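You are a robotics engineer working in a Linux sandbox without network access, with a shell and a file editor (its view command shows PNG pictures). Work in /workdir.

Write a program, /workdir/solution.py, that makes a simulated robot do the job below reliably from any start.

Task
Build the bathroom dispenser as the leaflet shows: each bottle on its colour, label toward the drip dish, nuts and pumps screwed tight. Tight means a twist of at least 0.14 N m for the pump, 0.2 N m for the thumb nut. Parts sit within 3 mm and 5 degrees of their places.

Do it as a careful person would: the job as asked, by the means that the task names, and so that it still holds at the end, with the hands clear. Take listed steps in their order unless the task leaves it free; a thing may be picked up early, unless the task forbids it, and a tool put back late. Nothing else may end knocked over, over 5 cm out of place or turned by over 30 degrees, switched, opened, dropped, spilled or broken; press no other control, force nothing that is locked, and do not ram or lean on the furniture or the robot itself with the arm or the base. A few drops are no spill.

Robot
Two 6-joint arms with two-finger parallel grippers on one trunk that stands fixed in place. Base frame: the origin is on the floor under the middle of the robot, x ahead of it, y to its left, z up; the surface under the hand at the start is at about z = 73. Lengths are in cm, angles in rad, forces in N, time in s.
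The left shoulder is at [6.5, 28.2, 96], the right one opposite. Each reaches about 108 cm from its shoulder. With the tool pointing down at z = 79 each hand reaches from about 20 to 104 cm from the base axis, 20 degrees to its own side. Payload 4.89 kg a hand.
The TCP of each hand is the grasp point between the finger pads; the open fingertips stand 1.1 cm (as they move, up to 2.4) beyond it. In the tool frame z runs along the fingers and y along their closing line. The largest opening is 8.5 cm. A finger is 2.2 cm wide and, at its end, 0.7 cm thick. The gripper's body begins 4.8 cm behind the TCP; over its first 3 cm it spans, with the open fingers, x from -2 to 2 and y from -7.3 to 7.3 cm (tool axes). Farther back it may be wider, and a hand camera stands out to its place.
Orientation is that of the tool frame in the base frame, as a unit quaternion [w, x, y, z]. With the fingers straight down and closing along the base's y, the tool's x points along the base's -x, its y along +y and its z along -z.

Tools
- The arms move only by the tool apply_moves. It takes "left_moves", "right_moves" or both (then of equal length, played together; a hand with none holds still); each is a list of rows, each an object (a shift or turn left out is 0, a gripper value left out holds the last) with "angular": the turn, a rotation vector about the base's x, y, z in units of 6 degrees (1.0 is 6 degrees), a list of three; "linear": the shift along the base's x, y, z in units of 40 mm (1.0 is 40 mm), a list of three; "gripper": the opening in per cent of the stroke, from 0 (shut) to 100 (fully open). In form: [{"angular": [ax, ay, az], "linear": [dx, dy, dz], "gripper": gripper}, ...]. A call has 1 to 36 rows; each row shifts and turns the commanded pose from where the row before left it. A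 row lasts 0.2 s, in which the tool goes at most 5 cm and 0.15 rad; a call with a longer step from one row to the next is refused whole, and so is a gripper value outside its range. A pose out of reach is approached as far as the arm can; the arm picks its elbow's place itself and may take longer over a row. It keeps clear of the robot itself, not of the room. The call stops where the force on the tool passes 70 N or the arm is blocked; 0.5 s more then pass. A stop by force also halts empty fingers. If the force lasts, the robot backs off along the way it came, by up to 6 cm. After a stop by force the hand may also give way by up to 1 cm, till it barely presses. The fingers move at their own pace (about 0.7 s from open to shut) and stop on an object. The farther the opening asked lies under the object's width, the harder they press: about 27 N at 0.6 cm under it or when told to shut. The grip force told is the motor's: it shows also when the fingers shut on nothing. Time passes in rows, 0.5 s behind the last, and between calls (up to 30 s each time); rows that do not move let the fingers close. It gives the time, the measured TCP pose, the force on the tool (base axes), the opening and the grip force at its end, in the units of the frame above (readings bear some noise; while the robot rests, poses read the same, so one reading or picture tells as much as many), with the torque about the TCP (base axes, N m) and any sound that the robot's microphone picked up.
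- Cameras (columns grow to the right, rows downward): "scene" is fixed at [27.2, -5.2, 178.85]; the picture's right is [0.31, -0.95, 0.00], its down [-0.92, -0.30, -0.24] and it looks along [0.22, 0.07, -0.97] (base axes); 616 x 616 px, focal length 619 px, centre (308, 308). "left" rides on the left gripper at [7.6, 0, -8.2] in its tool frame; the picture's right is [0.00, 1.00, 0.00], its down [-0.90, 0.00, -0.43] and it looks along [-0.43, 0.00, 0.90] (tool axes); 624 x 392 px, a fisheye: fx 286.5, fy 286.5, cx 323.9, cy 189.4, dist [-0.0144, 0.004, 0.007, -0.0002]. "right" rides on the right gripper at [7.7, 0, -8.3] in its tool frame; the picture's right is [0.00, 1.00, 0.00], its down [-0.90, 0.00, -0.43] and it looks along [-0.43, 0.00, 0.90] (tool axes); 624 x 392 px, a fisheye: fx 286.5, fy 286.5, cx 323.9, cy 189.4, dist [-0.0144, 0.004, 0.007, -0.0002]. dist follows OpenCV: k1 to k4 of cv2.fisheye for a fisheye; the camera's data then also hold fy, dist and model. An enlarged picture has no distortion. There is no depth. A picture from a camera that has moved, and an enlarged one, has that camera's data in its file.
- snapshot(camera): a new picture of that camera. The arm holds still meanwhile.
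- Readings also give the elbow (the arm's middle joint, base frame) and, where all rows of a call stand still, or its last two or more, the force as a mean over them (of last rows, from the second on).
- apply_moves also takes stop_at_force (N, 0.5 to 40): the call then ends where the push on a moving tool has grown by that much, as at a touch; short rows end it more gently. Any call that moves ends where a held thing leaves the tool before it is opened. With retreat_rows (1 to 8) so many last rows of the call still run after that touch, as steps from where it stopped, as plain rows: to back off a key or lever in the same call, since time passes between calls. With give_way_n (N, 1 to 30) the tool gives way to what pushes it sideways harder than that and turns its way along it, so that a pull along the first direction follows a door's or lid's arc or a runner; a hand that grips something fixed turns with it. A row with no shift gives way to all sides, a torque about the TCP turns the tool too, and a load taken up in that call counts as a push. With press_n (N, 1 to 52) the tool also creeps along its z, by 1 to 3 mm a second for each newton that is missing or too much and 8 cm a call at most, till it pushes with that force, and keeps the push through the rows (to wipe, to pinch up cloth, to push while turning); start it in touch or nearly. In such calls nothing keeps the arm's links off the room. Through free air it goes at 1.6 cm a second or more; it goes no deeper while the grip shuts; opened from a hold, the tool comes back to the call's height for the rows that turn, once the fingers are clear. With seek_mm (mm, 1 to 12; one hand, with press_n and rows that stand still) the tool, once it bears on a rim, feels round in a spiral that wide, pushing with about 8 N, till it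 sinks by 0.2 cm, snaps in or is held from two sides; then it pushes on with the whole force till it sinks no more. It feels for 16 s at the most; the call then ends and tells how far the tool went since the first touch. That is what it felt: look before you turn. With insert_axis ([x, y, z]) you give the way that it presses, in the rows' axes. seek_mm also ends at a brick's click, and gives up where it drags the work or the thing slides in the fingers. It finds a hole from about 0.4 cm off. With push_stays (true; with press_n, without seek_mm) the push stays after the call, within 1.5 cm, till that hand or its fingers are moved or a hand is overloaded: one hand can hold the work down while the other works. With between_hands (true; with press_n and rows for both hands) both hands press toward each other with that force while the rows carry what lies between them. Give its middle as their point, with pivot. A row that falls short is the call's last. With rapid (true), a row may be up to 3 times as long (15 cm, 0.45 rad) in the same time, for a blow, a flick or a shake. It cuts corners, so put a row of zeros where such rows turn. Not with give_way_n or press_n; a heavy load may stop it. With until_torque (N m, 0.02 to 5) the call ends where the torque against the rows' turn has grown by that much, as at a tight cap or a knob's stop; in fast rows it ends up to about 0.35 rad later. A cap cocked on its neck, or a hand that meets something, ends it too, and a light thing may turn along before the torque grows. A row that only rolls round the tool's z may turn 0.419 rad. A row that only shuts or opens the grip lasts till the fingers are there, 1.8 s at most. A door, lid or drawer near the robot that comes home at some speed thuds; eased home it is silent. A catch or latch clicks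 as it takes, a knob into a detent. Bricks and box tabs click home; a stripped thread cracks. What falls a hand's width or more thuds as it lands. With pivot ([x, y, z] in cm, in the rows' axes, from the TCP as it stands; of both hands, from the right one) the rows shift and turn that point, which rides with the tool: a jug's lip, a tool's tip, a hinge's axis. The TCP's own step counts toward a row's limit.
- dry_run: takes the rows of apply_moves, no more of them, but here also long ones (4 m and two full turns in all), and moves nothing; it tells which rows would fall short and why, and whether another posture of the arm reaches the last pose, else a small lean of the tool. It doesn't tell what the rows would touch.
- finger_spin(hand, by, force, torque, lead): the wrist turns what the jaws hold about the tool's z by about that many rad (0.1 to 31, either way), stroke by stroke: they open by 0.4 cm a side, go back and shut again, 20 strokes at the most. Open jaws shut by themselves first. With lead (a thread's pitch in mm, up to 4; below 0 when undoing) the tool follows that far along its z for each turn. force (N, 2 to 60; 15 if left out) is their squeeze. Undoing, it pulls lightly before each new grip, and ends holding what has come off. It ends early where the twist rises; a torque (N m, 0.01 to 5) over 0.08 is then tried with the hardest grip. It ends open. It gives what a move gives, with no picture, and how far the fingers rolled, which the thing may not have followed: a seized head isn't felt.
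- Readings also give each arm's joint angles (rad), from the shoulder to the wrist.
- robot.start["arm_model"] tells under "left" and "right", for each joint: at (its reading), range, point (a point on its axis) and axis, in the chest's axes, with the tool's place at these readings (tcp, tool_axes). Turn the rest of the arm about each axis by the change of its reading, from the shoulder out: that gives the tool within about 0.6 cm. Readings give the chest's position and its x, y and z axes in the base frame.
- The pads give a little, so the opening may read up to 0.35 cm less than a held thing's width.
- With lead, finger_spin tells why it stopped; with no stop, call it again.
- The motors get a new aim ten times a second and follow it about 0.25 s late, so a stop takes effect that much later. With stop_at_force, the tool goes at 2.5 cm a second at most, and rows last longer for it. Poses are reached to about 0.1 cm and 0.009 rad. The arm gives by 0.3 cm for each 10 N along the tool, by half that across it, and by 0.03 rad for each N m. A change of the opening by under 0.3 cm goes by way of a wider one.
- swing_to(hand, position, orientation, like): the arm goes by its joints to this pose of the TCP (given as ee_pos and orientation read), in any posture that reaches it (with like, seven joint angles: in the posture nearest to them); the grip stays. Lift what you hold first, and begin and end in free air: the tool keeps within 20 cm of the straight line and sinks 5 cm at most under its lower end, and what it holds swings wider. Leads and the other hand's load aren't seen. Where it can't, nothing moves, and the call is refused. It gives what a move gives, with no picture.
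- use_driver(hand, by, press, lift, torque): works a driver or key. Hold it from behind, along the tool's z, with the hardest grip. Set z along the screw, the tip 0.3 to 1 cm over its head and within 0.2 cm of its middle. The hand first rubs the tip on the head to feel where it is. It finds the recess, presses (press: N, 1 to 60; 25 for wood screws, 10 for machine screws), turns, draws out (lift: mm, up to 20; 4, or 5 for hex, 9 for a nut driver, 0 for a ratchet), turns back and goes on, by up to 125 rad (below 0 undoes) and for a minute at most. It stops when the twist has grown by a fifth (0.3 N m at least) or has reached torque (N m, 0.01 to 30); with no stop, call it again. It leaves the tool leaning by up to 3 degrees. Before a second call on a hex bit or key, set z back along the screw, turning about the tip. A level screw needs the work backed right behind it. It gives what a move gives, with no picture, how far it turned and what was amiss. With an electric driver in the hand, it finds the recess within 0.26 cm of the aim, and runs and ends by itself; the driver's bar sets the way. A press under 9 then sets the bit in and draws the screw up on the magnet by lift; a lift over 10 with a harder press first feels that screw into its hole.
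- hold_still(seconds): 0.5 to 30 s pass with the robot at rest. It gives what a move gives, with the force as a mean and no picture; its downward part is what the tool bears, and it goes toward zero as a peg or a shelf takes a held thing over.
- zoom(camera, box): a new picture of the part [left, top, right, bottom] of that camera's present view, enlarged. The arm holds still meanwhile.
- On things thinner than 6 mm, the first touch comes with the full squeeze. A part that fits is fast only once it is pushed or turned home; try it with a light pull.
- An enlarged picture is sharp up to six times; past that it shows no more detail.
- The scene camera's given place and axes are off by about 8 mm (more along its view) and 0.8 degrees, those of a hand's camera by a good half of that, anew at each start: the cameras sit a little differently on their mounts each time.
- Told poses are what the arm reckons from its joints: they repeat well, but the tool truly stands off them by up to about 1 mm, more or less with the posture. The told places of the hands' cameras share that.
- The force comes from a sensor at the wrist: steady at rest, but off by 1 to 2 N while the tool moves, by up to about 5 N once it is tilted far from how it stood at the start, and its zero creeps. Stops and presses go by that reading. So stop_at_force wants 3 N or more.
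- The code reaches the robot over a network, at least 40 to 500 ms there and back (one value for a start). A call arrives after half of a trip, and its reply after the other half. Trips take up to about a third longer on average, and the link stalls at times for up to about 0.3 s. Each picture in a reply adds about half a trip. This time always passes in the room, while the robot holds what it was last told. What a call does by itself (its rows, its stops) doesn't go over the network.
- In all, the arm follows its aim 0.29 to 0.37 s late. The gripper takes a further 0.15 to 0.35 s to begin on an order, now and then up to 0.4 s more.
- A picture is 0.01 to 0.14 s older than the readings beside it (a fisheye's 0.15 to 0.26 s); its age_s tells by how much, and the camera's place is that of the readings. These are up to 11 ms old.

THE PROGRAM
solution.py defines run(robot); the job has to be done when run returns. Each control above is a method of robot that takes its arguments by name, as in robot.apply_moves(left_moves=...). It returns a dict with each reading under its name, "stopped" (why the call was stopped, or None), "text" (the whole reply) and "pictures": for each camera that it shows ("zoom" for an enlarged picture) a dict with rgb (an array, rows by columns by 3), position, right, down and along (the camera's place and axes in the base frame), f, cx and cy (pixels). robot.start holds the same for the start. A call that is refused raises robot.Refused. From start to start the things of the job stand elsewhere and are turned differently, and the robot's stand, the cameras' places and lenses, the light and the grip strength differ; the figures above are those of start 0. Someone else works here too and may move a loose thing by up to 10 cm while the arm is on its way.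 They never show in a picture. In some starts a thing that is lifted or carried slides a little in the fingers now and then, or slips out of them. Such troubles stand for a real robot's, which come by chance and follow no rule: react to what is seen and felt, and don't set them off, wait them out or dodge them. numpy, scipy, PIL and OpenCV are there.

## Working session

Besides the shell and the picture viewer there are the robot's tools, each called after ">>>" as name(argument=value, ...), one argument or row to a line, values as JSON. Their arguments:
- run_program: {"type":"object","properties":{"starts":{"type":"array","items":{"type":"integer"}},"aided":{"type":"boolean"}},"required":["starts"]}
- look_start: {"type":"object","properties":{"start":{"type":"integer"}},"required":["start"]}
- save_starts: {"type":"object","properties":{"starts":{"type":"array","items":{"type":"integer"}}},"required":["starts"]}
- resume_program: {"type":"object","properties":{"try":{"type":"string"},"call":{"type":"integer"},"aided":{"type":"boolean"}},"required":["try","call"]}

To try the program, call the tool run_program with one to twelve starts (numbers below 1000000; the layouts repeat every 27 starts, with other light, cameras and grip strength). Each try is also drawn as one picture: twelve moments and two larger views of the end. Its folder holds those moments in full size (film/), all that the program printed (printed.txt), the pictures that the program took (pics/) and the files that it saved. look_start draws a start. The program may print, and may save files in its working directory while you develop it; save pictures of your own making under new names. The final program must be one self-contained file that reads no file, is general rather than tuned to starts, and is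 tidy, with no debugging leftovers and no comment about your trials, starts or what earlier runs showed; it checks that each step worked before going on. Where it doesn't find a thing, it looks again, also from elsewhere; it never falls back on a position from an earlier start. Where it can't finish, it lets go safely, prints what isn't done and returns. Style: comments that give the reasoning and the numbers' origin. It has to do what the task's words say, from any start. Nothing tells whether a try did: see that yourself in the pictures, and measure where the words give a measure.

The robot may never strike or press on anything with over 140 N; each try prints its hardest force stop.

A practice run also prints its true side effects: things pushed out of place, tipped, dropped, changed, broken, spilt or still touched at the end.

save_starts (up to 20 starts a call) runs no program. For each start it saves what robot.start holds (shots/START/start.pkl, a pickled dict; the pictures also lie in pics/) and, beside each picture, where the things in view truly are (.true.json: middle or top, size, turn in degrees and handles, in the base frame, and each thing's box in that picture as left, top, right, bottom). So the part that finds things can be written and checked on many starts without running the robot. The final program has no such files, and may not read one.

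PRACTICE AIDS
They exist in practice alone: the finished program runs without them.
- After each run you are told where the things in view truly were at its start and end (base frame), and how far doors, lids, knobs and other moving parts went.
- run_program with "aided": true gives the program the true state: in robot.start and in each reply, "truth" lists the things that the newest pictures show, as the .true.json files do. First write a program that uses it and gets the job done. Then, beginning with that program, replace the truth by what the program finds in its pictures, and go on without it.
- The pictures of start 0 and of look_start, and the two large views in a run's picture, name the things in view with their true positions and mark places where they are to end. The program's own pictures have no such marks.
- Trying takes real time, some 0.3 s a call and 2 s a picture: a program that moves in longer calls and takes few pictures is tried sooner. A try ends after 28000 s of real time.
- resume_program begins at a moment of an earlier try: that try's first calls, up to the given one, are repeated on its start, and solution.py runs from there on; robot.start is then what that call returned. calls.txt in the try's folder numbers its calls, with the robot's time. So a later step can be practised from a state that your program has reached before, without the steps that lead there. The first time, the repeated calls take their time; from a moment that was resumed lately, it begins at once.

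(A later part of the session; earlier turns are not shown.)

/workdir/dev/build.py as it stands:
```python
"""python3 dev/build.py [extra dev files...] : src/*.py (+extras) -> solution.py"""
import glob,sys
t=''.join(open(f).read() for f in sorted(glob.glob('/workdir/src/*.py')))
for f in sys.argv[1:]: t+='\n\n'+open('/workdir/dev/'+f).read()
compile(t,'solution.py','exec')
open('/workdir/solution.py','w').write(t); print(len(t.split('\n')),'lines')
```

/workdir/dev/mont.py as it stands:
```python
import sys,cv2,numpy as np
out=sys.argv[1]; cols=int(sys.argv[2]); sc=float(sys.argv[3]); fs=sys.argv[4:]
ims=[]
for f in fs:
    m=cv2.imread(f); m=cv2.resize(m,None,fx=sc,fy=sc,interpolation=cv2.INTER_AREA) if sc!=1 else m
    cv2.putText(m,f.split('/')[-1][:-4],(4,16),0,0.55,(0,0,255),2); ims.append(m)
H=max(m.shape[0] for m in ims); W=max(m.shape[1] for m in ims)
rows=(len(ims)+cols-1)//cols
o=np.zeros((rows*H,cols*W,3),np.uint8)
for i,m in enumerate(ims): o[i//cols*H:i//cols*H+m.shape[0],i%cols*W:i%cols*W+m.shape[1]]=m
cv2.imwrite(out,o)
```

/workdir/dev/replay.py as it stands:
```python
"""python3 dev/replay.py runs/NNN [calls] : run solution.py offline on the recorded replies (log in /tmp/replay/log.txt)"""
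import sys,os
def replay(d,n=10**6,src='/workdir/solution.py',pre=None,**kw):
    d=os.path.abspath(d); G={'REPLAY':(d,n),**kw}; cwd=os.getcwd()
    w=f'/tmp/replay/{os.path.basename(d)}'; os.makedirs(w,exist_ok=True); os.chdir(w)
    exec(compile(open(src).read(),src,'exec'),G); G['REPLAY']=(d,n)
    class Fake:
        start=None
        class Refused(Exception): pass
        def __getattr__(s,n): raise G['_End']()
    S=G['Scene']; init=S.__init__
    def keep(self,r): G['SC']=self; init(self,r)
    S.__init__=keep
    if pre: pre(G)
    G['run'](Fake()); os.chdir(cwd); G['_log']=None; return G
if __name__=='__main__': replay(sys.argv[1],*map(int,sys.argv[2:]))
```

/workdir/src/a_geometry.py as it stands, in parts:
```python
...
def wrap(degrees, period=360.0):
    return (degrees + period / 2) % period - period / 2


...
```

>>> run_program(
  starts=[1,22],
  aided=true,
)

```text
start 1: the program ran to its end; ended at 123 s after 61 calls; force stops 0; side effects: none; picture: runs/016_start1/film.png
truly, at the start (base frame, cm): shampoo bottle middle [76.1, 28.7, 79.4], turned 21.0 degrees; conditioner bottle middle [60.1, 23.4, 79.4], turned 3.0 degrees; shower gel bottle middle [48.9, 21.2, 79.4], turned -37.0 degrees; teak sleeve middle [65.0, -19.5, 79.0], turned 90.0 degrees; teak sleeve middle [72.0, -19.5, 79.0], turned 90.0 degrees; drip dish middle [76.6, 5.4, 73.9], turned -94.0 degrees; lock bar middle [47.0, 1.0, 74.6], turned -90.0 degrees; thumb nut middle [44.0, -32.4, 74.0], turned -75.0 degrees; thumb nut middle [39.2, 10.4, 74.0], turned 63.0 degrees; pump middle [70.2, -44.1, 79.2], turned 92.0 degrees; pump middle [80.5, -7.9, 75.2], turned -158.0 degrees; pump middle [79.4, -27.3, 74.4], turned -169.0 degrees; block battery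 middle [63.5, -46.5, 73.9], turned -90.0 degrees; fuse middle [72.9, -44.7, 74.1], turned -96.0 degrees; teak surround middle [68.5, -58.8, 74.3], turned 0.0 degrees; dispenser base middle [61.0, 1.0, 80.2], turned -90.0 degrees
truly, at the end (base frame, cm): shampoo bottle middle [76.1, 28.7, 79.4], turned 21.0 degrees; conditioner bottle middle [60.1, 23.4, 79.4], turned 3.0 degrees; shower gel bottle middle [48.9, 21.2, 79.4], turned -37.0 degrees; teak sleeve middle [65.0, -19.5, 79.0], turned 90.0 degrees; teak sleeve middle [72.0, -19.5, 79.0], turned 90.0 degrees; drip dish middle [76.6, 5.4, 73.9], turned -94.0 degrees; lock bar middle [47.0, 1.0, 74.6], turned -90.0 degrees; thumb nut middle [44.0, -32.4, 74.0], turned -75.0 degrees; thumb nut middle [39.2, 10.4, 74.0], turned 63.0 degrees; pump middle [70.2, -44.1, 79.2], turned 92.0 degrees; pump middle [80.5, -7.9, 75.2], turned -158.0 degrees; pump middle [79.4, -27.3, 74.4], turned -169.0 degrees; block battery middle [63.5, -46.5, 73.9], turned -90.0 degrees; fuse middle [72.9, -44.7, 74.1], turned -96.0 degrees; teak surround middle [68.5, -58.8, 74.3], turned 0.0 degrees; flask handle middle [58.5, 48.8, 78.8], turned -90.0 degrees
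real 170 cpu 26
! missing {} 1
! missing {} 0

start 22: the program ran to its end; ended at 220 s after 101 calls; force stops 0; side effects: none; picture: runs/016_start22/film.png
truly, at the start (base frame, cm): shampoo bottle middle [72.8, 47.1, 79.4], turned 88.0 degrees; conditioner bottle middle [82.7, 13.5, 79.4], turned 99.0 degrees; shower gel bottle middle [60.7, 42.3, 79.4], turned 137.0 degrees; teak sleeve middle [75.0, -9.5, 79.0], turned 90.0 degrees; teak sleeve middle [82.0, -9.5, 79.0], turned 90.0 degrees; drip dish middle [76.3, 33.5, 73.9], turned -41.0 degrees; lock bar middle [57.0, 11.0, 74.6], turned -90.0 degrees; thumb nut middle [84.3, 6.0, 74.0], turned -29.0 degrees; thumb nut middle [69.0, -10.7, 74.0], turned -52.0 degrees; pump middle [77.8, -22.3, 80.2], turned 69.0 degrees; pump middle [69.1, -19.5, 80.2], turned -90.0 degrees; pump middle [90.9, -16.6, 75.1], turned 144.0 degrees; flask handle middle [68.5, 58.8, 78.8], turned -90.0 degrees; steel lid middle [58.0, 59.5, 75.3], turned -90.0 degrees; dispenser base middle [71.0, 11.0, 80.2], turned -90.0 degrees; pour button middle [57.5, 69.0, 74.1], turned -90.0 degrees
truly, at the end (base frame, cm): shampoo bottle middle [72.8, 47.1, 79.4], turned 88.0 degrees; conditioner bottle middle [82.7, 13.5, 79.4], turned 99.0 degrees; shower gel bottle middle [60.7, 42.3, 79.4], turned 137.0 degrees; teak sleeve middle [75.0, -9.5, 79.0], turned 90.0 degrees; teak sleeve middle [82.0, -9.5, 79.0], turned 90.0 degrees; drip dish middle [76.3, 33.5, 73.9], turned -41.0 degrees; lock bar middle [57.0, 11.0, 74.6], turned -90.0 degrees; thumb nut middle [84.3, 6.0, 74.0], turned -29.0 degrees; thumb nut middle [69.0, -10.7, 74.0], turned -52.0 degrees; pump middle [77.8, -22.3, 80.2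], turned 69.0 degrees; pump middle [69.1, -19.5, 80.2], turned -90.0 degrees; pump middle [90.9, -16.6, 75.1], turned 144.0 degrees; fuse middle [82.5, -36.5, 74.1], turned -90.0 degrees; block battery middle [73.5, -36.5, 73.9], turned -90.0 degrees; dispenser base middle [71.0, 11.0, 80.2], turned -90.0 degrees; flask handle middle [68.5, 58.8, 78.8], turned -90.0 degrees
real 314 cpu 78
! missing {'pump': 2} 11
! missing {'pump': 2} 0
```

```bash
cd /workdir
grep -v "apply_\|zoom" runs/016_start1/log.txt | tail -32; grep -v "apply_\|zoom" runs/016_start22/log.txt | grep -i "pump\|!" | head -40; python3 dev/mont.py dev/v.png 4 0.6 $(ls runs/016_start22/pics/*zoom.png | sed -n '16,27p')
```

```text
      fit NUT v2 s0.35 [ 63.77 -47.97  72.98] yaw 1.6 tilt 0.0 d [-0.04 -0.15 -0.02] 1.6
leaflet [84.66  0.14 73.02] -5 0 None
rack [ 60.02 -29.52  73.01] -180 0 None
bar [47.02  0.97 74.15] 0 0 None
bottle [48.83 21.16 72.94] 53 0 2
bottle [76.11 28.7  72.99] 22 0 0
bottle [60.09 23.36 72.94] 4 0 1
sleeve [ 64.99 -19.51  73.82] 0 0 None
sleeve [ 71.97 -19.51  73.84] 0 0 None
dish [76.64  5.42 73.04] 176 0 None
pump [ 80.51 -10.18  74.7 ] 16 92 None
pump [ 78.18 -25.33  74.75] 10 91 None
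pump [ 71.66 -44.83  76.32] -167 154 None
nut [39.17 10.36 73.  ] -2 0 None
nut [ 44.06 -32.43  73.  ] 2 0 None
! missing {} 1
bar [47.02  0.97 74.15] 0 0 None
bottle [48.83 21.16 72.94] 53 0 2
bottle [76.11 28.7  72.99] 112 0 0
bottle [60.09 23.36 72.94] 94 0 1
sleeve [ 64.99 -19.51  73.82] 0 0 None
sleeve [ 71.97 -19.51  73.84] 0 0 None
dish [76.64  5.42 73.04] 176 0 None
      fit PUMP v3 s0.77 [ 80.47 -10.22  74.74] yaw 15.9 tilt 92.6 d [ 0. -0.  0.] 2.3
pump [ 80.47 -10.22  74.74] 16 93 None
      fit PUMP v3 s0.76 [ 78.14 -25.34  74.71] yaw 9.8 tilt 91.1 d [-0. -0.  0.] 2.0
pump [ 78.14 -25.34  74.71] 10 91 None
      fit PUMP v3 s0.55 [ 71.37 -44.63  76.74] yaw -166.3 tilt 150.2 d [-0. -0.  0.] 0.2
pump [ 71.37 -44.63  76.74] -166 150 None
nut [39.17 10.36 73.  ] -2 0 None
nut [ 44.06 -32.43  73.  ] 2 0 None
! missing {} 0
      fit PUMP v4 s0.71 [ 92.8  -15.56  75.04] yaw -84.9 tilt 100.4 d [ 0.01 -0.   -0.01] 0.3
      fit PUMP v1 s0.37 [ 85.9  -20.34  92.  ] yaw -77.7 tilt 131.7 d [-0.01  0.    0.02] 0.6
      fit PUMP v6 s0.41 [89.77  6.2  74.92] yaw -69.1 tilt 133.4 d [ 0.06 -0.01 -0.11] 0.8
      fit PUMP v6 s0.39 [90.68 16.69 74.89] yaw -153.3 tilt 130.4 d [ 0.03 -0.03 -0.06] 3.8
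      fit PUMP v2 s0.34 [ 75.54 -26.63  81.31] yaw -175.7 tilt 28.3 d [-0.02 -0.01 -0.01] 2.3
      fit PUMP v2 s0.30 [ 67.89 -26.86  89.22] yaw -3.9 tilt 135.4 d [-0.   -0.03  0.01] 1.8
      fit PUMP v3 s0.38 [46.23 16.85 82.94] yaw -88.2 tilt 23.5 d [-0.03 -0.02 -0.05] 1.5
      fit PUMP v2 s0.30 [ 50.68 -21.33  80.88] yaw 100.1 tilt 32.4 d [-0.02 -0.01 -0.01] 1.3
      fit PUMP v2 s0.34 [ 48.96 -24.53  74.95] yaw -104.5 tilt 153.5 d [-0.01 -0.01 -0.03] 1.1
pump [ 92.8  -15.56  75.04] -85 100 None
! missing {'pump': 2} 11
      fit PUMP v4 s0.70 [ 92.9  -15.54  74.91] yaw -85.0 tilt 101.0 d [ 0.11  0.02 -0.12] 0.6
      fit PUMP v4 s0.30 [70.58 -3.72 87.56] yaw 7.9 tilt 85.1 d [0.01 0.02 0.06] 1.3
      fit PUMP v4 s0.36 [89.05  3.97 79.62] yaw 41.8 tilt 59.0 d [-0.    0.01 -0.04] 2.0
      fit PUMP v2 s0.33 [ 66.68 -26.83  73.01] yaw -50.7 tilt 102.3 d [0.01 0.   0.02] 1.9
      fit PUMP v3 s0.39 [89.98  6.27 75.3 ] yaw 179.0 tilt 93.7 d [ 0.01 -0.02 -0.  ] 4.6
      fit PUMP v2 s0.24 [ 66.72 -26.64  72.94] yaw -47.3 tilt 98.3 d [-0.01 -0.   -0.  ] 0.8
      fit PUMP v4 s0.32 [86.83  1.63 84.99] yaw 109.2 tilt 31.8 d [ 0.01  0.03 -0.05] 0.7
      fit PUMP v2 s0.74 [ 92.93 -15.55  74.91] yaw -85.5 tilt 101.3 d [ 0.02 -0.01 -0.  ] 0.6
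      fit PUMP v4 s0.45 [92.46  8.61 76.41] yaw -154.9 tilt 104.6 d [ 0.06 -0.05 -0.14] 2.1
      fit PUMP v4 s0.35 [69.96  3.8  82.49] yaw -32.6 tilt 27.1 d [ 0.   -0.02 -0.  ] 0.5
      fit PUMP v4 s0.31 [85.59  8.73 85.66] yaw -19.4 tilt 68.5 d [ 0.04  0.03 -0.03] 1.6
      fit PUMP v2 s0.72 [ 92.93 -15.79  74.92] yaw -83.1 tilt 99.8 d [-0.   -0.24  0.01] 2.8
      fit PUMP v1 s0.53 [71.31  1.28 89.01] yaw 69.4 tilt 155.9 d [ 0.01 -0.07 -0.1 ] 1.3
      fit PUMP v4 s0.33 [75.64 14.45 75.75] yaw 180.0 tilt 91.7 d [-0.03  0.    0.06] 3.9
      fit PUMP v4 s0.34 [92.88 11.78 79.58] yaw 170.5 tilt 98.4 d [-0.02  0.01  0.03] 2.0
      fit PUMP v4 s0.41 [69.9  10.94 80.6 ] yaw -1.6 tilt 58.1 d [ 0.02  0.01 -0.04] 4.4
      fit PUMP v4 s0.37 [91.69 29.34 76.92] yaw -50.1 tilt 154.5 d [ 0.01 -0.01  0.02] 2.9
      fit PUMP v4 s0.31 [87.71 14.55 84.2 ] yaw 51.4 tilt 54.9 d [ 0.01 -0.01 -0.01] 1.0
      fit PUMP v2 s0.27 [78.48 -0.05 91.76] yaw -100.8 tilt 143.0 d [ 0.    0.04 -0.01] 1.6
      fit PUMP v4 s0.37 [93.43 33.95 76.48] yaw -34.7 tilt 111.6 d [-0.   -0.02 -0.01] 0.1
      fit PUMP v4 s0.65 [ 92.94 -15.55  74.91] yaw -85.1 tilt 101.1 d [ 0.01  0.24 -0.01] 2.2
      fit PUMP v4 s0.35 [ 77.18 -21.82  80.63] yaw 173.5 tilt 5.5 d [ 0.01  0.03 -0.  ] 1.2
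      fit PUMP v4 s0.31 [ 83.79 -47.06  83.07] yaw -108.1 tilt 56.2 d [ 0.03 -0.02 -0.04] 0.6
      fit PUMP v2 s0.41 [67.02 -9.71 90.49] yaw -58.4 tilt 162.9 d [-0.02  0.    0.01] 1.2
      fit PUMP v3 s0.80 [ 92.96 -15.43  74.92] yaw -84.4 tilt 100.1 d [ 0.  0. -0.] 0.2
pump [ 92.96 -15.43  74.92] -84 100 None
! missing {'pump': 2} 0
```

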